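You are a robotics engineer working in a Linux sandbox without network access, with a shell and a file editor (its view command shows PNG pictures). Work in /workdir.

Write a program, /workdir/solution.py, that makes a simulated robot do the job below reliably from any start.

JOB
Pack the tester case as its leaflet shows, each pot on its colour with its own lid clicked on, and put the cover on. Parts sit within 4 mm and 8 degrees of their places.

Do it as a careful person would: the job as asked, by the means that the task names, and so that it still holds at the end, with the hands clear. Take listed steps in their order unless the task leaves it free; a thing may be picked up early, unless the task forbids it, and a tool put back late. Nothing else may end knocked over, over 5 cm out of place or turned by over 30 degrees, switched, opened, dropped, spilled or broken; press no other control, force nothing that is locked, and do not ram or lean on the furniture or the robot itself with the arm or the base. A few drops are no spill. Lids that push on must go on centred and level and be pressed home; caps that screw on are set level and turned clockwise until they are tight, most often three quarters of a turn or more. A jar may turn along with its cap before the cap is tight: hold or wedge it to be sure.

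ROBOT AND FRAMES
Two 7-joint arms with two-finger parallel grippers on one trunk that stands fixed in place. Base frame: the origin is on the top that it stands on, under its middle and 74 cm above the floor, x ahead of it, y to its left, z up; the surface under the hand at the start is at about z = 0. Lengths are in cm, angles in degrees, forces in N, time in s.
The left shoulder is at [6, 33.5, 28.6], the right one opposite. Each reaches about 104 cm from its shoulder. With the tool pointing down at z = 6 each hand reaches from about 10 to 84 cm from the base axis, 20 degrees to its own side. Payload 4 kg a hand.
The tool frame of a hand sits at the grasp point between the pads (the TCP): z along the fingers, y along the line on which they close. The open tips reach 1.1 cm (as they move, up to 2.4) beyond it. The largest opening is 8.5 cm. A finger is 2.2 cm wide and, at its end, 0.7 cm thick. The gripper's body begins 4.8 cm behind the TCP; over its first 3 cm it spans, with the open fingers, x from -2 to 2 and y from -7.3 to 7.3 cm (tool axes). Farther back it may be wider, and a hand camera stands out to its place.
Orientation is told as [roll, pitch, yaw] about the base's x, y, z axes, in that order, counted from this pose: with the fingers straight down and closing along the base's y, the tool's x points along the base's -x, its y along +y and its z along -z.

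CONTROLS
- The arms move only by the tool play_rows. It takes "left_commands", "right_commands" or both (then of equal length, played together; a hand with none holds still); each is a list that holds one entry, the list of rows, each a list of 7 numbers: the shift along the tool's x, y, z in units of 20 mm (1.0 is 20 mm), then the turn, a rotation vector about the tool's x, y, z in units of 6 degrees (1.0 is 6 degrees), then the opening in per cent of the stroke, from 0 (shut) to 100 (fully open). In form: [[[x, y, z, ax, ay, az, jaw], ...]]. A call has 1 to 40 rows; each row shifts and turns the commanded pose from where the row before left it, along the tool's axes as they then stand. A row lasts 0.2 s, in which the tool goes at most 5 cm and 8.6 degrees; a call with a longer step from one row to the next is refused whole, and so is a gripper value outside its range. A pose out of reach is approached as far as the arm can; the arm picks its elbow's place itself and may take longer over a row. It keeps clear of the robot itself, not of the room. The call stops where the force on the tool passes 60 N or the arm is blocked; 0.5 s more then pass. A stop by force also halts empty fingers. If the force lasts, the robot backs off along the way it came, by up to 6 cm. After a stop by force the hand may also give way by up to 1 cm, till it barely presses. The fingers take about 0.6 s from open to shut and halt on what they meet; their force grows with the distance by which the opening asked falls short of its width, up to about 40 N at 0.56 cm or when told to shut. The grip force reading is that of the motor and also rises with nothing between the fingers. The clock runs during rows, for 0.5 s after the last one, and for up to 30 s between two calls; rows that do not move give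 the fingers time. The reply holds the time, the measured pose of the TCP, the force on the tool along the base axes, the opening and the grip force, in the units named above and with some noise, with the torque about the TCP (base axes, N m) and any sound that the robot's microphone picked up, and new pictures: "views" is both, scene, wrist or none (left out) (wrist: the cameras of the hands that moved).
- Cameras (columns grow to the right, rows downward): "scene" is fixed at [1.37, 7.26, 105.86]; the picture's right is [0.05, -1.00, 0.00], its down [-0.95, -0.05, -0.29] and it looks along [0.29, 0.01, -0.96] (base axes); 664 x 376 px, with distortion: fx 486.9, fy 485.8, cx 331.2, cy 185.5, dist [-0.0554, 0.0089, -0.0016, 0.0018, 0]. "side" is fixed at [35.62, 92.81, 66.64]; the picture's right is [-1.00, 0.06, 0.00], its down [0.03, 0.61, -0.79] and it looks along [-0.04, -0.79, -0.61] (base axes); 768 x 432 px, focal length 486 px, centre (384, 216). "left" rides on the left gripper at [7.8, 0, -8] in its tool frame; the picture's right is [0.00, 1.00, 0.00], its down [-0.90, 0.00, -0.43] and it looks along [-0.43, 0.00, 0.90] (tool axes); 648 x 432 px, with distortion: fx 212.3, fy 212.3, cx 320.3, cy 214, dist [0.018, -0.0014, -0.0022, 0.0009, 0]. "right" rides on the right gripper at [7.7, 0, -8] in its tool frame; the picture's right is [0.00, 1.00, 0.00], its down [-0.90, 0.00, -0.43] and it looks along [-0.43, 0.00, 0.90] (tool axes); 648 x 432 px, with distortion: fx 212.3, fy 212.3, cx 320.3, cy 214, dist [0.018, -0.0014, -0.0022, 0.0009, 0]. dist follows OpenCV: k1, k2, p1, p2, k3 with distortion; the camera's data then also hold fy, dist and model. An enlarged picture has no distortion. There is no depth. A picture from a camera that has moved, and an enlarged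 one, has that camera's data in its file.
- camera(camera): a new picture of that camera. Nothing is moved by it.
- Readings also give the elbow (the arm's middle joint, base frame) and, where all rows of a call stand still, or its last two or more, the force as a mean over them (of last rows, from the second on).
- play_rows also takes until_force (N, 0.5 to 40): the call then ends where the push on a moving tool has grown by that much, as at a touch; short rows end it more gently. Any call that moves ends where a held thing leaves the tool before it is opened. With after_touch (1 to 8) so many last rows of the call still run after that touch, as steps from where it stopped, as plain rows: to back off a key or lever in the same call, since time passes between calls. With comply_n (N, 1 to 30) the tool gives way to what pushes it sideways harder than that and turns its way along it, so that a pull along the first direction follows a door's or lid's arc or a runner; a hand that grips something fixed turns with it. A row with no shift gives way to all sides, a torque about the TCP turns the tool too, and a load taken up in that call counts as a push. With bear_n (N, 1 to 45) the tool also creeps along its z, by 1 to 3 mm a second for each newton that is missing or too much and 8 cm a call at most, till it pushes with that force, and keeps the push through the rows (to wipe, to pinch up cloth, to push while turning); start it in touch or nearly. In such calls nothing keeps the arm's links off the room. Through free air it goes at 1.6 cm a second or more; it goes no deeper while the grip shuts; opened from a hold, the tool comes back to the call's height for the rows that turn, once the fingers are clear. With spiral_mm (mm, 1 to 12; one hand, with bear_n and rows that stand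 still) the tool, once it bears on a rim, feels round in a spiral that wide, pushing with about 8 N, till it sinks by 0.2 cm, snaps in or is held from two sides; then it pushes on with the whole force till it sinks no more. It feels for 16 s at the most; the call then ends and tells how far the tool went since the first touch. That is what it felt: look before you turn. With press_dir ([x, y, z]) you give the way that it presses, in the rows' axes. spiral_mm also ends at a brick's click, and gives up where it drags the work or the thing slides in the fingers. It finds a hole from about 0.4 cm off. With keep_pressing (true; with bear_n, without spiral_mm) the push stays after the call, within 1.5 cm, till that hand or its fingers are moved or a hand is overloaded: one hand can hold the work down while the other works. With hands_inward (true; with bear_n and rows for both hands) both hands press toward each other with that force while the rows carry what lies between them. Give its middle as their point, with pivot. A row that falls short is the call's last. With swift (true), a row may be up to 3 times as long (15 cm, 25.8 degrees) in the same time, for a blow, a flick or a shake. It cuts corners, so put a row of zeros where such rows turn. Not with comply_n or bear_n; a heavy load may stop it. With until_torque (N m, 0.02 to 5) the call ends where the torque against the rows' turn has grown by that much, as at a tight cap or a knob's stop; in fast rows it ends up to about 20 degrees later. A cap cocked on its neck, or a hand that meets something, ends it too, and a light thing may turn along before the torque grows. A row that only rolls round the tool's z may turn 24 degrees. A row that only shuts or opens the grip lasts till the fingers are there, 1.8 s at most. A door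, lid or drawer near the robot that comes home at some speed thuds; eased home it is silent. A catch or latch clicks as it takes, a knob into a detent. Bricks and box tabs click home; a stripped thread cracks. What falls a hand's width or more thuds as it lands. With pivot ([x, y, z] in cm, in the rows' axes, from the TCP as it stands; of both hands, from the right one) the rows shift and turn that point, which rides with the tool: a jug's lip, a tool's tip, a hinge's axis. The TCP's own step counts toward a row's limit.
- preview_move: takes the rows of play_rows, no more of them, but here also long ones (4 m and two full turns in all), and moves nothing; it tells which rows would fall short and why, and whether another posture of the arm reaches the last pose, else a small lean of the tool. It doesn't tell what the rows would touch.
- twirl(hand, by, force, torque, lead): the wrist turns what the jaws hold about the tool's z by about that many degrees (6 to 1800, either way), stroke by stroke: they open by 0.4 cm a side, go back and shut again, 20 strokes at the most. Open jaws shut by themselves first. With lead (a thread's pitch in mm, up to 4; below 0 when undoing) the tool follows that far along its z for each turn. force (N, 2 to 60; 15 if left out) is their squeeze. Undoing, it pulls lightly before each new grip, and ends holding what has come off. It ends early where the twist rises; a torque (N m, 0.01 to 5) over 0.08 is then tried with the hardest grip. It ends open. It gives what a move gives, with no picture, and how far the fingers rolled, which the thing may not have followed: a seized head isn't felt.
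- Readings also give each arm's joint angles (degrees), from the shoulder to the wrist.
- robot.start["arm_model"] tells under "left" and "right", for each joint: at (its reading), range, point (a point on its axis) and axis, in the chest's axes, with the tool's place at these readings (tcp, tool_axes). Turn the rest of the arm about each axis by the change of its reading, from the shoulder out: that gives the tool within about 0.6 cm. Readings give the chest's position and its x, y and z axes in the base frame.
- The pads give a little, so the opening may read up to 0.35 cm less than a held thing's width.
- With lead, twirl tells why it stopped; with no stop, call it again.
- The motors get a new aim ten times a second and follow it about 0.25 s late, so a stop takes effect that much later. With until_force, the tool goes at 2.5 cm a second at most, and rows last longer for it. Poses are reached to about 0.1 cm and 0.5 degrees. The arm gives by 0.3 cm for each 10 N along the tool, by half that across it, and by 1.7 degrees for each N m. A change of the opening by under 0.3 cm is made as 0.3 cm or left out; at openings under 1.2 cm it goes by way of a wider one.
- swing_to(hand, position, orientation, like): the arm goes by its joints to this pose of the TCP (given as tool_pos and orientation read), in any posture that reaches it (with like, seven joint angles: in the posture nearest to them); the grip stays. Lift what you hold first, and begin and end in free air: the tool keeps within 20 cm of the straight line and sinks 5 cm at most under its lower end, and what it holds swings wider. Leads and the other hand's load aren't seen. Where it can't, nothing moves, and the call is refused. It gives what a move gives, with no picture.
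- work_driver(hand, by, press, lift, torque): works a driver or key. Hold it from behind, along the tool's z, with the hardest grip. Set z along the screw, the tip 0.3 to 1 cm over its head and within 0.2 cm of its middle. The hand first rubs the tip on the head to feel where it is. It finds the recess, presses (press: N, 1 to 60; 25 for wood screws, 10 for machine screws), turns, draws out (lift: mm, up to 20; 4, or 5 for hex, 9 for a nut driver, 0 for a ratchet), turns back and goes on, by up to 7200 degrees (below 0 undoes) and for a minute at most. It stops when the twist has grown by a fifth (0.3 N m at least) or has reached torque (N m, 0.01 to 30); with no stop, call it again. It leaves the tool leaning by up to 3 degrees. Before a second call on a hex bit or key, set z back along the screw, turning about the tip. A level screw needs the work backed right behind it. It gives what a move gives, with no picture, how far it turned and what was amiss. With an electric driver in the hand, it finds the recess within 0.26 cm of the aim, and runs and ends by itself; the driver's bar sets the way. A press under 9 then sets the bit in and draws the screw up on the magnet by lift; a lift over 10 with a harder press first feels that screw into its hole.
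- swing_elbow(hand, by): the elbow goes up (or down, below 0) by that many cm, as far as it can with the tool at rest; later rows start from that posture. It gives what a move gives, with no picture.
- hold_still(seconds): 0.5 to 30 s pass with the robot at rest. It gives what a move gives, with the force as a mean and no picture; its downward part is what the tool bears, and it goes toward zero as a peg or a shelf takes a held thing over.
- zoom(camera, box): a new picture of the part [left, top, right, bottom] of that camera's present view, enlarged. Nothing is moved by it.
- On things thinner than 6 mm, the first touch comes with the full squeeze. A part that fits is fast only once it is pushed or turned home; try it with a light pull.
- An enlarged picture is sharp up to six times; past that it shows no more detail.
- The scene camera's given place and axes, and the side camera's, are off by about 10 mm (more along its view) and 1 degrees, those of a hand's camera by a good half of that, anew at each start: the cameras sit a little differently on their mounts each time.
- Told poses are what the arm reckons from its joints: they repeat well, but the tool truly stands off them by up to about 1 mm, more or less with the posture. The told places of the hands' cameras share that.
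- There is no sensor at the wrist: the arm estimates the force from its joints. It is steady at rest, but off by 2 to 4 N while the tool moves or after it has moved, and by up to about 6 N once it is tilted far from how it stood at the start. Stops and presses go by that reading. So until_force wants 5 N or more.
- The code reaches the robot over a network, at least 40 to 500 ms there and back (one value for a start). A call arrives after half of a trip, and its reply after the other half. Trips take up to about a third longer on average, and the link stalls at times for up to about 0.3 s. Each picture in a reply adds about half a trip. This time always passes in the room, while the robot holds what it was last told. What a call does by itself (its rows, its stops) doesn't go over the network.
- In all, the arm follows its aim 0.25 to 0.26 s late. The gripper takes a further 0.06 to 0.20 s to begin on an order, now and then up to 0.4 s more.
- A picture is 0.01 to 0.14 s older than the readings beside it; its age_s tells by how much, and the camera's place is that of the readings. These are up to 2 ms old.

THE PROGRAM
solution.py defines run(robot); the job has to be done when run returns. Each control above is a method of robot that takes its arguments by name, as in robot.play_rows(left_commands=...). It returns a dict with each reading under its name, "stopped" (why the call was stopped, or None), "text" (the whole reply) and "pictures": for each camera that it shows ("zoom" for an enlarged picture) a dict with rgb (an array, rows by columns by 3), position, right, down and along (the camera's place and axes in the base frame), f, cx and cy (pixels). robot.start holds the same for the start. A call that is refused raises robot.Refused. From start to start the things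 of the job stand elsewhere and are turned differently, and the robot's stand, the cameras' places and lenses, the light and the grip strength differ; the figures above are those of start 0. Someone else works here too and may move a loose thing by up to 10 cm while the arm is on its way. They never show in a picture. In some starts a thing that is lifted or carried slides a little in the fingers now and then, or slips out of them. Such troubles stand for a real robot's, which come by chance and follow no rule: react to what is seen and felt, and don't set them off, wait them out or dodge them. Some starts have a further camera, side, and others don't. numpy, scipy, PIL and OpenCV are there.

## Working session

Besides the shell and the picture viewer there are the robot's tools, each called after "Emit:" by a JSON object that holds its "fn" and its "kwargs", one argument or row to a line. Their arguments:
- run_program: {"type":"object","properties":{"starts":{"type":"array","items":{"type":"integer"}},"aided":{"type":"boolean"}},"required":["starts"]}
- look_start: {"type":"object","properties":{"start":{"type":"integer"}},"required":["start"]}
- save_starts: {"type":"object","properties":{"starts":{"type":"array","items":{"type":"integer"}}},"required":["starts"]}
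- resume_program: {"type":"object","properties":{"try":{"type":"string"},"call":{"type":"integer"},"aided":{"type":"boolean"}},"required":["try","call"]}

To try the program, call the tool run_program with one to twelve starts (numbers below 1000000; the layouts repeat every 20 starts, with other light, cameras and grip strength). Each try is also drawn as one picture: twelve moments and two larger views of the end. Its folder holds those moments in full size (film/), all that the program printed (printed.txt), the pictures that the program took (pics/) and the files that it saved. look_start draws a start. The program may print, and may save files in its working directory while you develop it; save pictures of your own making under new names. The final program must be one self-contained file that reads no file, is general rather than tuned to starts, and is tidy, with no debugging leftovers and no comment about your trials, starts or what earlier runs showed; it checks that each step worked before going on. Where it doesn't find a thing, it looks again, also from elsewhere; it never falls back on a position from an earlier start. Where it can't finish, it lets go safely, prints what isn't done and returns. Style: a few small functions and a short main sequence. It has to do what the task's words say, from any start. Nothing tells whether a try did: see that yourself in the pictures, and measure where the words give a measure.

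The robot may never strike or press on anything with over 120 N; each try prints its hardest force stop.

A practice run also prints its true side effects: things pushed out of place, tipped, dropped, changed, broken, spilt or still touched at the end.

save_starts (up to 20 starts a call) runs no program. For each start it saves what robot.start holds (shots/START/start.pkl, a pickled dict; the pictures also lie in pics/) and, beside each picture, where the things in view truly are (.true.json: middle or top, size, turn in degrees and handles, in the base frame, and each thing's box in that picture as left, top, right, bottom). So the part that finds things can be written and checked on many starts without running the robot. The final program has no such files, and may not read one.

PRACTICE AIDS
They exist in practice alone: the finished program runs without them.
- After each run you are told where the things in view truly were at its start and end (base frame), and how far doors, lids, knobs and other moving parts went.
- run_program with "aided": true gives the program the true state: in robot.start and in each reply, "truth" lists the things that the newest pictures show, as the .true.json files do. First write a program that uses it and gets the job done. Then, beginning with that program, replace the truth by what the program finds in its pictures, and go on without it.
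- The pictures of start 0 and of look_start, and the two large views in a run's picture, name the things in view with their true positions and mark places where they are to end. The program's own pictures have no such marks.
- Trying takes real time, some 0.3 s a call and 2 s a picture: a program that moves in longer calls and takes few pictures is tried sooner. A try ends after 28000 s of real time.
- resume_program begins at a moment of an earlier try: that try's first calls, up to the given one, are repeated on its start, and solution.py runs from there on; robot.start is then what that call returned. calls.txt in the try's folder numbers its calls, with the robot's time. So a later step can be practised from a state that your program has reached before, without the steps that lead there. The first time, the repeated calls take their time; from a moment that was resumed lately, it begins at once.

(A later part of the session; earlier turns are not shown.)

```bash
cd /workdir && cat src/e_bench.py src/f_finding.py
```

```text
# ---------------------------------------------------------------- the bench and moves over it

FLAT = np.diag([1, 1, 0, 0, 0, 1.])[[0, 1, 5]]
JOINT_MARGINS = np.array([10, 6, 10, 3, 10, 6, 12])
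HAND_POINTS = spread_points(finger_solids(FULL_GAP) + finger_solids(3) + PALM)
OPEN_SPACE = np.array([32, 0, 0])
PARKING = {'left': (2, 50, 30), 'right': (8, -44, 30)}


def fixture(*solids):
    return Shape([block((1, 1), (0, 1), .1, '', '')], solids)


class Bench:
    """All that is known of the room, and moves of the arms that keep clear of it."""

    def __init__(self, robot):
        self.arms, self.busy = [Arm(robot, 'left'), Arm(robot, 'right')], None
        self.board, self.case = Thing('board', board_shape(), frame([36, 10, 0])), Thing('case', case_shape())
        leaflets = np.vstack([box((17.5, 40), (-44, 44), (0,)), box((32.5, 40), (-44, 44), (27,))])
        walls = box((-99, 99), (-99, -60.1), (0, 150)), box((36, 99), (-99, 99), (0, 150))
        self.room = Thing('room', fixture(leaflets, *walls), self.board.pose)
        pole = np.vstack([cylinder(2.2, (9,), (-2.4, 0)), cylinder(2.2, (80,), (-17, 0))])
        self.stand = Thing('stand', fixture(cylinder(5, (0, 7)), box((-13, 7.5), (-3, 3), (6.5, 11)), pole), np.eye(4))
        self.fixed = [Thing('table', fixture(box((-99, 99), (-99, 99), (-9, 0))), np.eye(4)), self.room, self.stand]
        self.fixed += [Thing('base', fixture(cylinder(4.8, (0, 22)), cylinder(7, (22, 34))), frame(arm.places[0] * (1, 1, 0)))
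                       for arm in self.arms]
        self.parts = leaflet()

    def known(self):
        return [part for part in self.parts if part.pose is not None]

    def held_by(self, *holders):
        return [part for part in self.parts if part.holder in holders]

    def things(self):
        """All that stands on the table, as far as it is known."""
        return self.fixed[2:] + [self.case] * (self.case.pose is not None) + self.known()

    def clearance(self, tools, points, skip=()):
        """For each obstacle and tool pose, the least distance from these points of the hand."""
        world, gaps = carry(tools, points), []
        for thing in [self.fixed[0], self.board, self.room] + self.things():
            if thing not in [*skip, *self.held_by(*self.arms)]:
                corners, distance = thing.corners(), np.full(world.shape[:2], 4.)
                near = ((world > corners.min(0) - 4) & (world < corners.max(0) + 4)).all(-1)
                distance[near] = thing.distance(world[near]).clip(max=4)
                gaps.append(distance.min(1) - (thing in self.fixed[1:]) - .3 * thing.shape.clear)
        return np.array(gaps)

    def slack(self, arm, angles):
        """How well each posture keeps from the joints' limits, the room and the other arm; it is usable above 0."""
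        other = self.arms[arm is self.arms[0]]
        spheres, limits = arm.spheres(angles), np.minimum(angles - arm.limits[:, 0], arm.limits[:, 1] - angles)
        spacing = norm(spheres[:, :, None] - other.spheres(other.parked[None]), axis=-1) - LINK_RADII - LINK_RADII[:, None]
        room = np.minimum(self.room.distance(spheres), self.stand.distance(spheres)) - LINK_RADII
        return np.column_stack([(limits - JOINT_MARGINS) / 4, (angles[:, 5] - 8) / 4, room[:, 1:11] - 1,
                                spacing.min(2) - 3]).min(1)

    def postures(self, arm, tools):
        """The best joint angles for each tool pose, and their slack."""
        options = [arm.upright(tools, swivel) for swivel in (20, 50, -10)]
        slacks = np.array([np.where(reached, self.slack(arm, angles), -9) for angles, reached in options])
        best, index = slacks.clip(max=4).argmax(0), np.arange(len(tools))
        return np.array([angles for angles, _ in options])[best, index], slacks[best, index]

    def margins(self, arm, angles, load, floor):
        """What each posture has to spare toward the arm's limits, each obstacle and the least height of the load."""
        tools = arm.chain(angles)[0]
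        return np.vstack([self.slack(arm, angles), self.clearance(tools, load) - 1, carry(tools, load)[..., 2].min(1) - floor + 1])

    def swing_is_free(self, arm, first, last, *load):
        """Whether the swing runs fairly straight and keeps clear of everything, or as clear as it begins."""
        angles = np.linspace(first, last, 4 + int(abs(last - first).max() / 4))
        places = arm.chain(angles)[0][:, :3, 3]
        stray = places - np.linspace(places[0], places[-1], len(places))
        if stray[:, 2].min() < -4 or norm(stray, axis=1).max() > 17:
            return False
        margins = self.margins(arm, angles, *load)
        return (margins >= np.minimum(0, margins[:, :1] - .3)).all()

    def detour(self, arm, ends, *load):
        """Postures that join two postures by free swings, found by growing a random tree from each; or None."""
        trees = [[[end]] for end in ends]
        for step in range(800):
            side = step % 2
            path, rest = [tree[int(len(tree) * RANDOM.random() ** 2)] for tree in (trees[side], trees[1 - side])]
            stops = path[-1] + np.outer(np.linspace(.6, 0, 24), rest[-1] - path[-1]) + RANDOM.normal(0, min(4 + step / 2, 12), (24, 7))
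            for stop in stops[self.margins(arm, stops, *load).min(0) > .3][:4]:
                if self.swing_is_free(arm, path[-1], stop, *load):
                    trees[side].append(path + [stop])
                    if self.swing_is_free(arm, rest[-1], stop, *load):
                        return self.shortened(arm, (path + [stop] + rest[::-1])[::-1 if side else 1], *load)
                    break

    def shortened(self, arm, stops, *load):
        for first, last in sorted(itertools.combinations(range(len(stops)), 2), key=lambda pair: pair[0] - pair[1]):
            if last > first + 1 and self.swing_is_free(arm, stops[first], stops[last], *load):
                return self.shortened(arm, stops[:first + 1] + stops[last:], *load)
        return stops

    def route(self, arm, goal, direct, load, floor):
        """Postures that lead from above the hand to above the goal by free swings, or None."""
        ends = np.array([arm.angles, self.postures(arm, goal[None])[0][0]])
        tools = arm.chain(ends)[0]
        lifts = floor - carry(tools, load)[..., 2].min(1)
        tops = [arm.solve(frame(np.outer((lifts + extra).clip(min=0), (0, 0, 1))) @ tools, ends, 5) for extra in (0, 3.5, 8)]
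        for stops, reached in tops if direct else ():
            if reached.all() and self.swing_is_free(arm, *stops, load, floor):
                return stops
        return self.detour(arm, tops[0][0], load, floor)

    def travel(self, arm, goal, opening=None, load=HAND_POINTS, floor=11):
        """Lifts the hand, swings it across and lowers it to the goal."""
        for attempt in range(4):
            stops = self.route(arm, goal, not attempt, load, floor)
            if stops is None:
                break
            lift = (arm.chain(np.array([arm.angles, stops[0]]))[0][:, 2, 3]) @ (-1, 1)
            if lift > .2:
                self.move(arm, [raised(arm.pose, lift)])
            if all(map(arm.swing, stops[1:])):
                return self.move(arm, [goal], opening)
        raise Trouble(f'the {arm.side} hand has no free way')

    def move(self, arm, path, opening=None):
        arm.play(path, opening, rest=1)
        if arm.reply['stopped'] or norm((arm.pose - path[-1])[:3, 3]) > 1:
            raise Trouble(f'the {arm.side} hand did not get through: {arm.reply["stopped"]}')

    def best_pose(self, arm, tools, costs=0):
        """The easiest of these poses in free air."""
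        slack = np.minimum(self.postures(arm, tools)[1], self.clearance(tools, HAND_POINTS).min(0) * 2 - 3)
        if slack.max() < 0:
            raise Trouble(f'the {arm.side} hand cannot get there')
        return tools[np.argmin(np.where(slack < 0, 99, costs + 2 * np.exp(-slack / 2)))]

    def park(self, arm):
        shifts = box((0, 6), (0, 6, 12), (0, 8))
        tools = products(frame(PARKING[arm.side] + shifts), about('z', np.arange(90, 271, 45))) @ DOWN
        self.travel(arm, self.best_pose(arm, self.board.pose @ tools, np.dot((.15, .005), apart(tools[2], tools))))
        arm.parked, self.busy = arm.angles, None

    def use(self, arm):
        """Gets the other arm out of the way."""
        if self.busy not in (arm, None):
            self.park(self.busy)
        self.busy = arm

    def aim(self, arm, target, distance, yaw=180):
        """Brings the hand camera over the target."""
        self.use(arm)
        turns = np.array(list(itertools.product((0, -20, 20), (0, -20, 20), range(-150, 181, 30))))
        sight = carry(arm.camera_in_hand, distance * np.array([[0, -.24, .97]]))[0]
        tools = frame(target) @ about('z', yaw + turns[:, 2]) @ DOWN @ frame(turn=turns * (1, 1, 0)) @ frame(-sight)
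        self.travel(arm, self.best_pose(arm, tools, abs(turns) @ (.04, .04, .02)), opening=FULL_GAP)

    def fit_case(self, views, reach):
        """Fits the case and what is packed in it to the views. Returns how well it fits; 0 if it is not there."""
        case, old, cover = self.case, self.case.pose, self.parts[-1]
        if cover.pose is not None and cover.hides(views[0].eye, old[None, :3, 3], 0)[0]:
            views = [view.dehazed(case) for view in views]
        case.pose = frame(old[:3, 3] * (1, 1, 0), turn_of(old) * (0, 0, 1))
        freedom = np.diag([1, 1, .4, 0, 0, 3]) * reach + np.diag([0, 0, 0, 1, 1, 0]) * (reach >= 1)
        support = best_fit(case, views, self.things(), freedom, reach, self.held_by(case))
        self.case_fit = support, *agreement(case, views, self.things())  # DEBUG
        if support + max(agreement(case, views, self.things())[1], 0) / 3 > .7:
            return support
        case.pose = old
        return 0

    def find_case(self, views):
        """Looks for the case by the colours of its wells. Returns how well it fits; 0 if it is not found."""
        case, old = self.case, self.case.pose
        spots = np.vstack([view.cast(view.blobs('blue'), FOAM_TOP) for view in views]) * (1, 1, 0)
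        spots = spots[norm(spots - OPEN_SPACE, axis=1) < 45]
        if len(spots):
            poses = products(frame(spots), about('z', np.arange(0, 360, 15)) @ frame(np.negative(WELLS[4] + (0,))))
            poses = poses[np.argsort(-score(case.shape, poses, views))[:12]]
            case.pose = search(case.shape, poses, views, FLAT * [[.8], [.8], [6]])
            support = self.fit_case(views, 1)
            if support > .5 and agreement(case, views, self.things())[0] > 40:
                return support
        case.pose = old
        return 0

    def find_board(self, views):
        """Takes the board to lie under the case, and fits it to the views if there are any."""
        board, freedom = self.board, FLAT * [[2], [2], [.7]]
        board.pose = frame(self.case.pose[:3, 3] * (1, 1, 0) + (5.5, 0, 0))
        if views:
            hint = search(board.shape, board.pose[None], views, freedom)
            best_fit(board, views, self.things(), freedom, .8, tries=12, hint=hint, enough=.75)
        self.room.pose = board.pose

    def calibrate(self, views):
        """Finds how the hand cameras sit on their mounts, from their views of the case."""
        case = self.case
        seen = [(view, view.project(case.corners()[:16])) for view in views if self.find_case([view]) > .7]
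        if min(sum(view.arm is arm for view, _ in seen) for arm in self.arms) < 2:
            raise Trouble('the case cannot be made out')

        def misses(x):
            for arm, (shift, turn) in zip(self.arms, x[3:].reshape(2, 2, 3)):
                arm.mount = frame(shift, turn)
            case.pose = frame([*x[:2], 0], [0, 0, x[2]])
            return np.r_[np.ravel([(view.project(case.corners()[:16]) - pixels) / view.f for view, pixels in seen]) * 300, x[3:] * 3]

        misses(least_squares(misses, np.r_[case.pose[:2, 3], turn_of(case.pose)[2], np.zeros(12)], loss='soft_l1').x)


# ---------------------------------------------------------------- finding the parts

YAWS = about('z', np.arange(0, 360, 20))
SURE = .7


def ground(bench, points):
    """The height of what lies under these points."""
    heights = np.zeros(points.shape[:-1])
    for thing, half, top in ((bench.board, (16.5, 42.5), BOARD_TOP), (bench.case, (9.5, 11.3), FOAM_TOP)):
        heights[(abs(carry(inv(thing.pose), points)[..., :2]) < half).all(-1)] = top
    return heights


def settled(bench, part, poses, loose=False):
    """The poses, raised or lowered till the part touches the ground. Loose, it may lie higher or in a well."""
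    corners, poses = carry(poses, part.shape.corners), poses.copy()
    rise = (ground(bench, corners) - corners[..., 2]).max(-1)
    poses[..., 2, 3] += (rise - part.depth * (part.depth > 1)).clip(min=0) if loose else rise
    return poses


def oddness(bench, part):
    """How far the part's pose is from resting on something: the gap under its middle, in cm."""
    points = np.vstack([part.corners(), carry(part.pose, part.shape.dots)])
    gaps = np.min([points[:, 2] - ground(bench, points)] + [other.distance(points) for other in bench.things() if other is not part], 0)
    sides = (points - part.pose[:3, 3]) @ cylinder(1, (0,)).T > -.1
    return np.where(sides, gaps[:, None], 9).min(0).max().clip(.3, 4) - .3 if part.holder is None else 0


def sureness(bench, part, views, support):
    """From the share of its edges that are met and from its paints: how sure (up to 2) the part's pose is."""
    shown, agreed = agreement(part, views, bench.things())
    return (support + min(agreed, 2 * support)) * shown / (shown + 2) + .4 * part.shape.clear - oddness(bench, part) / 8


def shows_other_face(lid, view):
    """Whether the view shows the other face of a lid than its pose says. The hollow face is darker than its rim."""
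    side = np.sign(carry(inv(lid.pose), view.eye[None])[0, 2])
    rim, inside = [view.hsv[view.pixels(carry(lid.pose, cylinder(radius, (.6 * side,))))][:, 2] for radius in (1.72, 1.42)]
    return (np.mean(inside < .85 * rim) > .5) == (side > 0)


def refit(bench, part, poses, views, spread=1., loose=False):
    """How sure the pose is that fits the views best near these, and that pose. At an edge the part may lean."""
    shape, old, middle = part.shape, part.pose, poses[0, :3, 3]
    rim = (carry(poses[0], shape.corners)[:, None] + cylinder(1.3 * spread, (0,))).reshape(-1, 3)
    heights, loose, turn = ground(bench, rim), loose or ground(bench, middle[None])[0] > BOARD_TOP, 25 / shape.radius
    uphill = (heights - heights.min()) @ (rim - middle) * (1, 1, 0)
    tip = turn * (loose or uphill.any())
    lean = np.r_[0, 0, 0, np.cross(uphill, (0, 0, 1))] * 2 * tip / (norm(uphill) + .01)
    freedom, results = np.diag([.3, .3, .05 + tip / 100 + loose / 3, tip / 2, tip / 2, turn / 2]), []
    roaming = np.diag([.7, .7, 0, tip * loose, tip * loose, turn])
    roaming[2, :3] = loose * (views[0].eye - middle) / norm(views[0].eye - middle)
    for amount, reach in ((0, 1), (1, 1), (-1, 1), (0, 2.5), (.7, 1.5), (1.3, 1)):
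        part.pose = search(shape, nudge(poses, amount * lean), views, roaming * spread,
                           lambda poses: settled(bench, part, poses, loose), .02 if loose else .25)
        for _ in range(2):
            support = best_fit(part, views, bench.things(), freedom, max(.3 * reach, shape.radius / 20), tries=2 + 4 * shape.clear)
            if not (part.clicks and shows_other_face(part, views[0])):
                break
            part.pose = part.pose @ about('x', 180)
        results.append((sureness(bench, part, views, support), support, settled(bench, part, part.pose[None], True)[0]))
        if support > GOOD_FIT + .1 * loose or results[0][0] < .4:
            break
    part.pose = old
    sure, _, pose = max(results, key=lambda result: result[0] + result[1])
    return sure, pose


def vacant(bench, point, margin=.05):
    """Whether this point is over the table and in no known thing but the case."""
    x, y, _ = point - bench.board.pose[:3, 3]
    return (point[0] > -8 and x < 18 and abs(y) < 52
            and all(thing.distance(point[None])[0] > margin for thing in bench.things() if thing is not bench.case))


def seeing(bench, point, views):
    """The two views that show this point best."""
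    others = [thing for thing in bench.things() if thing.distance(point[None])[0] > 0]
    views = [view for view in views if view.shows(point[None], None, others)[0]]
    return sorted(views, key=lambda view: norm(view.eye - point) / view.f)[:2]


def has_room(bench, part, pose):
    """Whether the part could lie in this pose without cutting into another loose part."""
    body, others = Thing('', part.shape, pose), [other for other in bench.held_by(None) if other.pose is not None]
    return vacant(bench, pose[:3, 3], -.3) and all(body.distance(carry(other.pose, other.shape.dots)).min() > -.5 for other in others)


def spots_of(bench, part, views):
    """Where the views show the part's key paint, each with the direction to the camera."""
    shape, spots = part.shape, []
    height = (shape.corners[:, 2].max() + shape.mark[2]) / 2 - shape.corners[:, 2].min()
    for view in views:
        pixels = view.blobs(shape.key)
        pixels = pixels[norm((view.cast(pixels, FLOOR) - (bench.case.pose @ part.seat)[:3, 3])[:, :2], axis=1) > 1.5]
        for spot in view.cast(pixels, ground(bench, view.cast(pixels, height + 2))[:, None] + height):
            if all(norm(spot - other) > 1.2 for other, _ in spots) and (part.tries or seeing(bench, spot, [view])):
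                spots.append((spot, (view.eye - spot) / norm(view.eye - spot)))
    return spots


def guesses(bench, part, spot, sight):
    """Sets of poses at the spot: one for each way that the part rests and, after a mishap, some any way up."""
    mark = frame(-part.shape.mark)
    for rest in part.rests if vacant(bench, spot) else ():
        places = frame(spot + RANDOM.normal(0, .6, (12 * len(YAWS), 3))) @ np.tile(YAWS, (12, 1, 1))
        rolls = part.symmetries[RANDOM.integers(len(part.symmetries), size=len(places))]
        yield settled(bench, part, places @ rest @ rolls @ mark), .2 * np.allclose(rest, np.eye(4)), False
    for _ in range(3 if part.tries and part.shape.radius < 4 and vacant(bench, spot + 4 * sight) else 0):
        places = spot + RANDOM.normal(0, .4, (2000, 3)) + RANDOM.uniform(-1, 4, (2000, 1)) * sight
        turns = Rotation.from_quat(RANDOM.normal(size=(2000, 4))).as_rotvec(degrees=True)
        yield settled(bench, part, frame(places, turns) @ mark, True), 0, True


def candidates(bench, part, views):
    """Poses in which the views show a part like this one, and how sure each is."""
    found, ranked = [], []
    for pose in () if part.last is None else (part.last, bench.case.pose @ part.seat):
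        if apart(pose, part.last)[0] < 6 and (best := seeing(bench, pose[:3, 3], views)):
            found.append((*refit(bench, part, pose[None], best), part))
    for spot, sight in spots_of(bench, part, views):
        for poses, bonus, loose in guesses(bench, part, spot, sight):
            if best := seeing(bench, spot + 4 * sight * loose, views):
                scores = score(part.shape, poses, best)
                poses = poses[np.argsort(-scores)[:5]]
                if scores.max() + bonus > .1 and vacant(bench, poses[0, :3, 3], -.3):
                    ranked.append((scores.max() + bonus, poses, best, loose))
    for _, poses, best, loose in sorted(ranked, key=lambda guess: -guess[0])[:10]:
        found.append((*refit(bench, part, poses, best, loose=loose), part))
    return found


def look(bench, views):
    """Brings the belief in line with the views: checks the known things, then seeks the missing parts."""
    shown, agreed = agreement(bench.case, views, bench.things())
    if shown > 50 and agreed < .4:
        bench.find_case(views)
    for part in bench.known():
        shown, agreed = agreement(part, views, bench.things())
        if shown > 20 and part.holder is None:
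            sure, pose = refit(bench, part, part.pose[None], seeing(bench, part.pose[:3, 3], views) or views, .3)
            if sure > part.sure - .1:
                part.pose, part.sure = pose, sure
            elif agreed < 0 and sure < SURE:
                part.forget()
    large = [part for part in bench.parts if part.shape.radius > 4]
    for group, least in ((large, 1.25), ([part for part in bench.parts if part.clicks], 1.45), (bench.parts, 0)):
        found = [guess for part in group if part.pose is None for guess in candidates(bench, part, views)]
        for sure, pose, part in sorted(found, key=lambda guess: -guess[0]):
            if part.pose is None and sure > max(least, part.doubt) and has_room(bench, part, pose):
                part.pose, part.sure = pose, sure


def around(point, *halves):
    """The corners of a level rectangle round this point."""
    return point + box(*[(-half, half) for half in np.broadcast_to(halves, 2)], (0,))


def survey(bench, target, yaw=180, distance=35):
    """Views of the table round the target, from the hand that gets there."""
    for arm in bench.arms[::1 if target[1] > -3 else -1]:
        try:
            bench.aim(arm, target, distance, yaw)
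            return [arm.view(), arm.view(around(target, distance * .46, distance * .6))]
        except Trouble:
            continue
    return []


def stations(bench):
    """Points over which the hands look for parts, from right to left."""
    right, middle, left = carry(bench.board.pose, box((3,), (-27, 0, 27), (2,)))
    return [right, np.array([13, -17, 2]), np.array([13, 12, 2]), middle, left]


def circle_case(bench, arm):
    """Views of the case from four sides."""
    middle, (x, y, _), views = bench.case.pose[:3, 3], bench.case.pose[:3, 3] - arm.places[0], []
    sides = [(100, 30), (35, 21), (-35, 30), (-100, 21)]
    for side, distance in sides[::-1 if arm.angles[6] * arm.axes[0, 2] > 0 else 1]:
        bench.aim(arm, middle + (0, 0, FOAM_TOP), distance, 180 + np.degrees(np.arctan2(y, x)) - side)
        views.append(arm.view(around(middle + (0, 0, FOAM_TOP), 14)))
    return views


def get_bearings(bench):
    """Finds the case, the hand cameras' true places, the board and the parts."""
    left, right = bench.arms
    for target in ((30, 12, 0), (30, 0, 0), (30, 24, 0)):
        bench.aim(left, target, 44)
        if bench.find_case([left.view()]):
            break
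    else:
        raise Trouble('the case is not to be seen')
    bench.find_board([])
    close, views = [], []
    for arm in (right, left):
        close += circle_case(bench, arm)
        for target in stations(bench):
            if (target[1] > -3) == (arm is left):
                views += survey(bench, target)
    for _ in range(3):
        bench.calibrate(views[::2] + close)
    bench.find_board(views[::2])
    look(bench, views)


def locate(bench, part, yaw):
    """Looks for a part whose place is not known: where it was last, then everywhere."""
    near = [] if part.last is None else [(part.last[:3, 3] * (1, 1, 0), yaw + turn, 28) for turn in (0, -70)]
    for target in near + [(target, yaw, 35) for target in stations(bench)] + [((0, y, 2), 270, 28) for y in (-17, 17)]:
        if part.pose is None:
            look(bench, survey(bench, *target))
    if part.pose is None:
        raise Trouble('it is not to be seen')
```

```bash
cd /workdir && cat src/g_handling.py src/dev.py src/x_drop.py
```

```text
# ---------------------------------------------------------------- picking and placing

CARRY = 7.8
TRIES = 12
BACK = frame([0, 0, -3])


@functools.cache
def hand_points(*gaps):
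    return spread_points([solid for gap in gaps for solid in finger_solids(gap)] + PALM)


def above(tool):
    return raised(tool @ BACK, 6)


def awkwardness(bench, part, tools, least):
    """For each arm and each tool pose at the part: a cost, infinite where the hand does not fit or reach."""
    costs, lean = np.full((2, len(tools)), np.inf), 180 - tilt(tools)
    usable = np.flatnonzero(lean < 65)
    gaps = bench.clearance(tools[usable], hand_points(part.width, part.width + .5), [part])
    usable, gaps = usable[gaps.min(0) > least], gaps[:, gaps.min(0) > least]
    crowding = 3 * (np.exp(-gaps[:2] / .08).sum(0) + np.exp(-gaps[2:] / .35).sum(0))
    for arm, row in zip(bench.arms, costs if len(usable) else ()):
        slack = bench.postures(arm, np.concatenate([tools[usable], above(tools[usable])]))[1].reshape(2, -1).min(0)
        stretch = norm(tools[usable, :3, 3] - arm.places[1], axis=1) / 30
        row[usable] = np.where(slack > 0, lean[usable] / 25 + crowding + stretch + 2 * np.exp(-slack / 1.5), np.inf)
    return costs


def plan(bench, part, goals, whim):
    """The arm, the tool pose for the pick, and the part's pose at the goal; None if no grip serves both ends."""
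    picks, places = products(part.pose @ part.symmetries, part.grips), products(goals, part.grips)
    taking, putting = awkwardness(bench, part, picks, .08), awkwardness(bench, part, places, .05)
    putting += norm(((places @ bench.arms[0].camera_in_hand) - bench.case.pose)[:, :2, 3], axis=1) / 12
    for arm, row in zip(bench.arms, taking):
        distance, angle = apart(arm.pose, above(picks))
        row += np.minimum(distance / 10 + angle / 40, 2.5) + angle / 400 if arm is bench.busy else 3.8
    taking, putting = [(costs + whim * RANDOM.random(costs.shape)).reshape(2, -1, len(part.grips)) for costs in (taking, putting)]
    total = taking.min(1) + putting.min(1) + apart(part.grips[0], part.grips)[0] + whim * RANDOM.random((2, len(part.grips)))
    side, grip = np.unravel_index(total.argmin(), total.shape)
    if np.isfinite(total.min()):
        symmetry, goal = part.symmetries[taking[side, :, grip].argmin()], goals[putting[side, :, grip].argmin()]
        return bench.arms[side], part.pose @ symmetry @ part.grips[grip], goal @ inv(symmetry)


def free_spots(bench, part):
    """Sets of like poses for the part on near places of the board with room round them: standing, lying, upside down."""
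    yaw = np.degrees(np.arctan2(part.pose[1, 0], part.pose[0, 0]))
    grid = box(np.arange(-12, 11, 2), np.arange(-34, 35, 2), (0,))
    poses = settled(bench, part, frame(carry(bench.board.pose, grid), [0, 0, yaw]))
    room = bench.clearance(poses, part.shape.corners * (1.2, 1.2, 1), [part, bench.board, bench.fixed[0]]).min(0)
    merit, spots = 2 * room + 30 * (room > 1) + 9 * (ground(bench, poses[:, :3, 3]) == BOARD_TOP) - apart(part.pose, poses)[0] / 25, []
    for _ in range(7):
        spots.append(poses[merit.argmax()])
        merit -= 5 * (apart(spots[-1], poses)[0] < 9)
    for spot in spots[:3]:
        yield spot @ part.symmetries
    for spot in spots if len(part.rests) > 1 else ():
        lying = settled(bench, part, frame(spot[:3, 3]) @ YAWS @ about('y', -90))
        handy = np.isfinite(awkwardness(bench, part, lying @ part.grips[6], .2)).any(0)
        if handy.any():
            yield products(lying[handy], part.symmetries)
    yield spots[part.tries % len(spots)] @ about('x', 180) @ part.symmetries


def feel(arm, path, force=8, step=1.5, opening=None):
    """Moves gently along the path till the hand touches something. Returns how far from its end that was."""
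    corners = [arm.aim, *path]
    arm.play(np.concatenate([line(*leg, step) for leg in zip(corners, corners[1:])]), opening, until_force=force)
    return apart(arm.pose, path[-1])[0]


def pick(bench, part, goals, whim):
    """Takes hold of the part in a way that suits one of the goals. Returns the arm and that goal, or None."""
    for visit in range(4):
        move = plan(bench, part, goals, whim * (visit == 0))
        if move is None:
            return None
        arm, tool, goal = move
        distance, angle = apart(arm.pose, above(tool))
        if visit and arm is bench.busy and distance < 5 and angle < 50:
            break
        bench.use(arm)
        bench.travel(arm, above(tool), opening=part.width + 3)
        part.forget()
        look(bench, [arm.view(around(part.last[:3, 3], part.shape.radius + 5))])
        if part.pose is None:
            look(bench, [arm.view()])
        if part.pose is None:
            raise Trouble('it is no longer there')
    else:
        raise Trouble('it does not stay in its place')
    openings = part.width + np.array([1.4, .9, .5])
    gaps = np.array([bench.clearance(tool[None], hand_points(opening), [part]).min() for opening in openings])
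    bench.move(arm, [above(tool)], openings[np.argmax(gaps >= min(.2, gaps[-1] - .03))])
    if feel(arm, [tool @ BACK, tool]) > .35:
        raise Trouble('the fingers met something')
    if arm.reply['stopped']:
        arm.play([raised(arm.pose, .25)])
    arm.play([arm.aim], 0)
    if not arm.holds(part) or arm.gap > part.width + .5:
        part.forget()
        raise Trouble('the fingers did not close on it')
    part.pass_to(arm)
    return arm, goal


def sight(bench, arm, part, views):
    """Measures how the part sits in the fingers."""
    if not arm.holds(part):
        raise Trouble('it has slipped out')
    turn = 14 / part.shape.radius
    slides = np.kron(np.eye(2), arm.pose[:3, :3].T) * np.c_[[.35, .05, .3, turn * (part.width > 2) / 2 + .3, turn, .5]]
    hint = search(part.shape, part.pose[None], views[-1:], slides * 1.5)
    support = best_fit(part, views, bench.things(), slides, .35, tries=16, hint=hint, enough=.92)
    part.held_fit = support, *agreement(part, views, bench.things())  # DEBUG
    if max(sureness(bench, part, views, support), support) < SURE:
        raise Trouble('it cannot be made out in the fingers')


def place(bench, arm, part, base, goal):
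    """Sets the held part down at the goal, which is given relative to the case or the board."""
    def tool(height):
        return raised(base.pose @ goal @ inv(part.offset), height)

    def proud():
        return (arm.pose - tool(0))[2, 3]

    def measure(reach):
        views = [arm.view(), arm.view(carry(part.pose, part.shape.corners[abs(part.shape.corners).max(1) < 6.5] * 1.4))]
        sight(bench, arm, part, views)
        if base is bench.case and not (bench.fit_case(views, reach) or bench.find_case(views[:1])):
            raise Trouble('the case is not to be seen')

    high, enough = CARRY - carry(base.pose @ goal, part.shape.corners)[:, 2].min(), .65 * min(part.depth, .85)
    for _ in range(3):
        load = np.vstack([hand_points(part.width), carry(part.offset, part.shape.corners)])
        bench.travel(arm, tool(high), load=load, floor=CARRY)
        measure(.5)
        if apart(arm.pose, tool(high))[0] < 3:
            break
    for trial in range(4):
        if bench.clearance(tool(0)[None], hand_points(part.width + .3)).min() < -.1:
            raise Trouble('the fingers have no room there')
        if feel(arm, [tool(proud()), tool(part.depth + .8)]) > .5:
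            raise Trouble('something is in the way')
        measure(.6 if trial else .3)
        aside = frame(RANDOM.normal(0, .06 * trial, 3) * (1, 1, 0) + JOG(trial, base is bench.case))
        feel(arm, [aside @ tool(part.depth + .6), aside @ tool(-.4)], 6, .2)
        if not arm.holds(part):
            raise Trouble('it has slipped out')
        if proud() > enough:
            log('   spiral from', round(proud(), 2), arm.pose[:3, 3])
            arm.play([arm.aim], rest=1, bear_n=8, spiral_mm=3, press_dir=(-arm.aim[2, :3]).tolist())
        log('   proud', round(proud(), 2), 'hold', P6(part.offset), np.round(part.held_fit, 2), 'case', P6(bench.case.pose), np.round(bench.case_fit, 2))
        if proud() < enough:
            return
        bench.move(arm, [raised(arm.pose, part.depth + .8 - proud())])
    raise Trouble('it does not go in')


def let_go(bench, arm):
    """Opens the fingers a little and draws the hand back."""
    for part in bench.held_by(arm):
        part.pass_to(None)
    arm.play([arm.aim], max(arm.opening, arm.gap + .5))
    if arm.pose[2, 3] < 14:
        arm.play([arm.pose @ BACK, above(arm.pose)], rest=1)


def press_home(bench, arm, lid):
    """Presses on the middle of a lid with shut fingers. Tells whether it clicked or is as low as a shut lid."""
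    top = (bench.case.pose @ lid.seat)[:3, 3] + (0, 0, .6)
    tools = frame(top) @ about('z', np.arange(0, 360, 15)) @ DOWN @ frame([0, 0, -tip_reach(0)])
    hover = bench.best_pose(arm, raised(tools, 5), apart(arm.pose, tools)[1] / 20)
    bench.move(arm, [hover], 0)
    feel(arm, [raised(hover, -3.8), *line(raised(hover, -3.8), raised(hover, -5.3), .25)], 6)
    touch = arm.pose[2, 3] - tools[0, 2, 3]
    if touch < .6:
        arm.play([arm.aim], rest=5, bear_n=30)
    proud = arm.pose[2, 3] - tools[0, 2, 3]
    log('   pressed', round(touch, 2), round(proud, 2), arm.snaps)
    arm.play([raised(hover, 2)], rest=1)
    return arm.snaps > 0 or abs(proud) < .12


def seat_errors(bench, part):
    """How far the part is from its seat, and the angle to each of its like poses there."""
    seat = bench.case.pose @ part.seat
    x, y, z = (part.pose - seat)[:3, 3]
    return norm([x, y, max(z - .1, 0)]), apart(seat @ part.symmetries, part.pose)[1]


def is_seated(bench, part):
    distance, angles = seat_errors(bench, part)
    rise = part.corners()[:, 2].max() - carry(bench.case.pose @ part.seat, part.shape.corners)[:, 2].max()
    return distance < .3 + .15 * part.clicks and rise < .37 + .3 * part.clicks and angles.min() < (9 if len(angles) > 2 else 5)


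def check(bench, part, views):
    """Measures where a part lies that has been put in; it is lost if it is not there."""
    support = best_fit(part, views, bench.things(), np.diag([.2, .2, .2, *[8 / part.shape.radius] * 3]), .4)
    sure = sureness(bench, part, views, support)
    log('   check', part.name, round(sure, 2), round(support, 2), P6(inv(bench.case.pose) @ part.pose), part.seat[:3, 3], np.round(bench.case_fit, 2))
    if max(sure, support) < SURE:
        part.forget()


def set_aside(bench, part, whim):
    """Puts the part on a free spot of the board. Tells whether it could be taken."""
    for goals in free_spots(bench, part):
        held = pick(bench, part, goals, whim)
        if held:
            place(bench, held[0], part, bench.board, inv(bench.board.pose) @ held[1])
            let_go(bench, held[0])
            return True
    return False


def make_room(bench, part, whim):
    """Puts a part that no grip can bring into its seat on a free spot, or first the things that hem it in."""
    lids = [lid for lid in bench.held_by(bench.case) if lid.clicks]
    gaps = {other: other.distance(part.corners()).min() for other in bench.known()
            if all(apart(lid.pose, other.pose)[0] > 2 for lid in lids)}
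    for other in sorted(gaps, key=lambda other: (other is not part, other.holder is bench.case, gaps[other])):
        loose = other.holder is None
        if gaps[other] < (7 if loose else 2.5) and other.pose is not None and set_aside(bench, other, whim):
            if loose or part.pose is None or set_aside(bench, part, whim):
                return
    part.forget()
    raise Trouble('no grip gets at it')


def put_in(bench, part, whim):
    """One try at bringing the part into its seat, or at making that possible."""
    if is_seated(bench, part):
        arm = bench.arms[0] if bench.busy is None else bench.busy
        bench.aim(arm, part.pose[:3, 3], 20)
    else:
        on_edge = part.clicks and tilt(part.pose) > 50
        held = None if on_edge else pick(bench, part, bench.case.pose @ part.seat @ part.symmetries, whim)
        if held is None:
            return make_room(bench, part, whim) if whim else part.forget()
        arm, goal = held
        arm.snaps = 0
        place(bench, arm, part, bench.case, inv(bench.case.pose) @ goal)
        let_go(bench, arm)
    if not (part.clicks and press_home(bench, arm, part)):
        views = [arm.view(around(part.pose[:3, 3], part.shape.radius + 7))]
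        bench.fit_case(views, .6)
        check(bench, part, views)
        if part.clicks or part.pose is None or not is_seated(bench, part):
            return
    part.holder, part.offset = bench.case, part.seat @ part.symmetries[seat_errors(bench, part)[1].argmin()]


def put_down(bench, arm, part):
    """Sets a held part on a free spot or, if none can be reached, on what is under it."""
    for goals in free_spots(bench, part):
        costs = awkwardness(bench, part, goals @ inv(part.offset), 0)[bench.arms.index(arm)]
        if np.isfinite(costs.min()) and arm.holds(part):
            with contextlib.suppress(Trouble):
                return place(bench, arm, part, bench.board, inv(bench.board.pose) @ goals[costs.argmin()])
    if arm.holds(part):
        feel(arm, [raised(arm.pose, -part.corners()[:, 2].min())])


def recover(bench):
    """Empties the hand after a trouble."""
    arm = bench.busy
    for part in bench.held_by(arm) if arm else ():
        put_down(bench, arm, part)
        part.forget()
    if arm:
        let_go(bench, arm)


def pack(bench, parts):
    """Keeps trying with the first of these parts that is not in its seat. Tells whether they all get in."""
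    while waiting := [part for part in parts if part.holder is not bench.case]:
        part = waiting[0]
        if part.tries == TRIES:
            return False
        try:
            log('PART', part.name, part.tries, P6(part.pose))
            TAG[0] = part.name
            part.doubt = max(1.05 - .05 * part.tries, SURE)
            locate(bench, part, (180, 180, 110, 250)[part.tries % 4])
            put_in(bench, part, min(part.tries, 2))
        except Trouble as trouble:
            print(f'{part.name}: {trouble}')
            log('TROUBLE', trouble)
            recover(bench)
        part.tries += 1
    return True


def inspect(bench):
    """Looks once more at what is packed. What has left its seat is to be packed again."""
    views = survey(bench, bench.case.pose[:3, 3] + (0, 0, FOAM_TOP), distance=25)
    if views and bench.fit_case(views, .4):
        for part in bench.held_by(bench.case)[len(COLOURS):]:
            part.pass_to(None)
            check(bench, part, views)
            if part.pose is not None and is_seated(bench, part):
                part.pass_to(bench.case)


def run(robot):
    bench = Bench(robot)
    *contents, cover = bench.parts
    contents = [part for part in contents if not any(word in part.name for word in SKIP)]  # DEBUG
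    try:
        get_bearings(bench)
        if pack(bench, contents):
            inspect(bench)
            pack(bench, [*contents, cover])
        bench.use(None)
    except Trouble as trouble:
        print(trouble)
    left = [part.name for part in bench.parts if part.holder is not bench.case]
    print('Not done: ' + ', '.join(left) if left else 'The case is packed and covered.')


# ================================================================ development only
import pickle, time, traceback
np.set_printoptions(precision=2, suppress=True, linewidth=220)
_log = open('log.txt', 'w')
def log(*a): print(*a, file=_log, flush=True)
def P6(p): return None if p is None else np.r_[p[:3, 3], turn_of(p)]
class Spy:
    def __init__(s, robot):
        s.robot, s.start, s.Refused, s.n, s.truth, s.t = robot, robot.start, robot.Refused, 0, {}, 0
    def __getattr__(s, name):
        def call(**k):
            try: r = getattr(s.robot, name)(**k)
            except s.Refused as e: log('   REFUSED', name, k, e); raise
            s.n += 1; s.t = r.get('time_s', s.t)
            s.last = r
            h = k.get('hand') or k.get('camera') or ('left' if 'left_commands' in k else 'right')
            rows = k.get(h + '_commands', [[]])[0]
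            if name in ('play_rows', 'swing_to'):
                log(f'  [{s.n}] {s.t:.1f} {name[:5]} {h[0]} n={len(rows)}', {a: b for a, b in k.items() if a in ('until_force', 'bear_n')} or '',
                    r[h + '_tool_pos'], r[h + '_orientation'], 'F', r[h + '_wrist_force'], 'gap', r[h + '_finger_gap'],
                    r['stopped'] or '', r.get('heard') or '')
            elif name == 'preview_move': log(f'  [{s.n}] preview', r['text'][:200])
            return r
        return call
_init = View.__init__
_count = itertools.count()
TAG = ['start']; SKIP = []
SPY = [None]; BENCH = []
def _view(self, picture, arm):
    _init(self, picture, arm)
    self.number = next(_count)
    rec = dict(picture, rgb=cv2.imencode('.jpg', picture['rgb'], [1, 97, cv2.IMWRITE_JPEG_SAMPLING_FACTOR, cv2.IMWRITE_JPEG_SAMPLING_FACTOR_444])[1], side=arm.side, pose=arm.pose, gap=arm.gap, mount=arm.mount, gains=arm.gains, tag=TAG[0],
               truth=getattr(SPY[0], 'last', {}).get('truth') if 'last' in SPY[0].__dict__ else None, call=SPY[0].n,
               belief=BENCH and dict(case=BENCH[0].case.pose, board=BENCH[0].board.pose, parts=[(p.pose, getattr(p.holder, 'side', getattr(p.holder, 'name', None)), p.last) for p in BENCH[0].parts]))
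    pickle.dump(rec, open(f'view{self.number:03d}.pkl', 'wb'))
    log(f'  view {self.number} {TAG[0]} f={self.f:.0f}')
View.__init__ = _view
_binit = Bench.__init__
def _bench(self, robot):
    _binit(self, robot); BENCH.append(self)
Bench.__init__ = _bench
_look = look
def look(bench, views):
    before = [p.pose for p in bench.parts]; t = time.time(); _look(bench, views)
    for p, b in zip(bench.parts, before):
        if b is None and p.pose is not None: log('   found', p.name, round(p.sure, 2), p.pose[:3, 3], 'tilt', tilt(p.pose).round(), '' if p.last is None else 'moved %.2f' % apart(p.last, p.pose)[0], true_of(p))
        if b is not None and p.pose is None: log('   lost', p.name)
    log('   look %.1fs missing' % (time.time() - t), [p.name for p in bench.parts if p.pose is None])
def true_of(p):
    T = SPY[0].__dict__.get('last', {}).get('truth') or []
    T = T.get('things', T) if isinstance(T, dict) else T
    n = {'cover': 'case cover', 'brush': 'mini brush', 'roller': 'mini roller'}.get(p.name, p.name.replace('pot', 'tester'))
    c = [t for t in T if t['name'] == n]
    if not c or p.pose is None: return ''
    t = min(c, key=lambda t: norm(t['centre'] - p.pose[:3, 3]))
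    return f"TRUE-err {p.pose[:3, 3] - t['centre']} tilt {min(tilt(p.pose), 180 - tilt(p.pose)):.0f}/{t['tilt']}"
_sight = sight
def sight(bench, arm, part, views):
    o = part.offset
    try: _sight(bench, arm, part, views)
    finally:
        d, a = apart(o, part.offset)
        log('   sight', 'SLID' * bool(d > .35 or a > 6), part.offset[:3, 3] - o[:3, 3], turn_of(part.offset @ inv(o)).round(), np.round(getattr(part, 'held_fit', 0), 2), true_of(part))
_run = run
def run(robot):
    robot = SPY[0] = Spy(robot)
    try: _run(robot)
    except Exception: log(traceback.format_exc()); print(traceback.format_exc()[-400:])

def JOG(trial, on):
    a = RANDOM.random() * 7; j = np.array([np.cos(a), np.sin(a), 0]) * JOG_SIZE * (trial == 0) * on
    if j.any(): log('   jog', j)
    return j
JOG_SIZE = 0

# fault injection: lets things go during carries
DROP = .55
_travel = Bench.travel
def travel(self, arm, goal, opening=None, load=HAND_POINTS, floor=11):
    start = arm.pose
    _travel(self, arm, goal, opening, load, floor)
    held = self.held_by(arm)
    if floor == CARRY and held and held[0].tries == 0 and DICE.random() < DROP:
        for k in range(30):
            back = (start - goal)[:3, 3] * (1, 1, 0); back /= norm(back); back = about('z', DICE.normal(0, 20 + 3 * k))[:3, :3] @ back
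            d, v = DICE.uniform(0, 20), DICE.uniform(.5, 4.5)
            path = frame(np.outer(np.linspace(d + 2 * v, d - 1.5 * v, 8), back)) @ goal
            whole = np.concatenate([line(goal, path[0], 2), path])
            if self.clearance(whole, load).min() > .5 and (self.slack(arm, arm.solve(whole, np.tile(arm.angles, (len(whole), 1)), 6)[0]) > 0).all():
                self.move(arm, [path[0]])
                rows = [[*(inv(path[0])[:3, :3] @ -back * v / 2), 0, 0, 0, 100 * (arm.gap + 1) / 8.5 * (k < 3)] for k in range(4)]
                arm.read(arm.robot.play_rows(**{arm.side + '_commands': [rows]}))
                arm.play([arm.pose], 0, rest=2)
                log('DROPPED', held[0].name, 'd %.1f v %.1f' % (d, v), P6(inv(self.case.pose) @ held[0].pose))
                raise Trouble('injected slip')
Bench.travel = travel
def _run(robot):
    global DICE, TRIES
    DICE = np.random.default_rng(int(robot.start['pictures']['left']['rgb'].sum()))
    TRIES = 7
    bench = Bench(robot); get_bearings(bench); failed = []
    for k, part in enumerate(bench.parts):
        if part.name == 'cover': inspect(bench)
        while not pack(bench, [p for p in bench.parts[:k + 1] if p not in failed]):
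            bad = [p for p in bench.parts if p.holder is not bench.case and p not in failed][0]
            failed += [bad] + [p for p in bench.parts if p.name == bad.name.replace('pot', 'lid') != bad.name]; log('FAILED', bad.name)
    bench.use(None)
    print('failed', [p.name for p in failed], 'tries', [p.tries for p in bench.parts])
```

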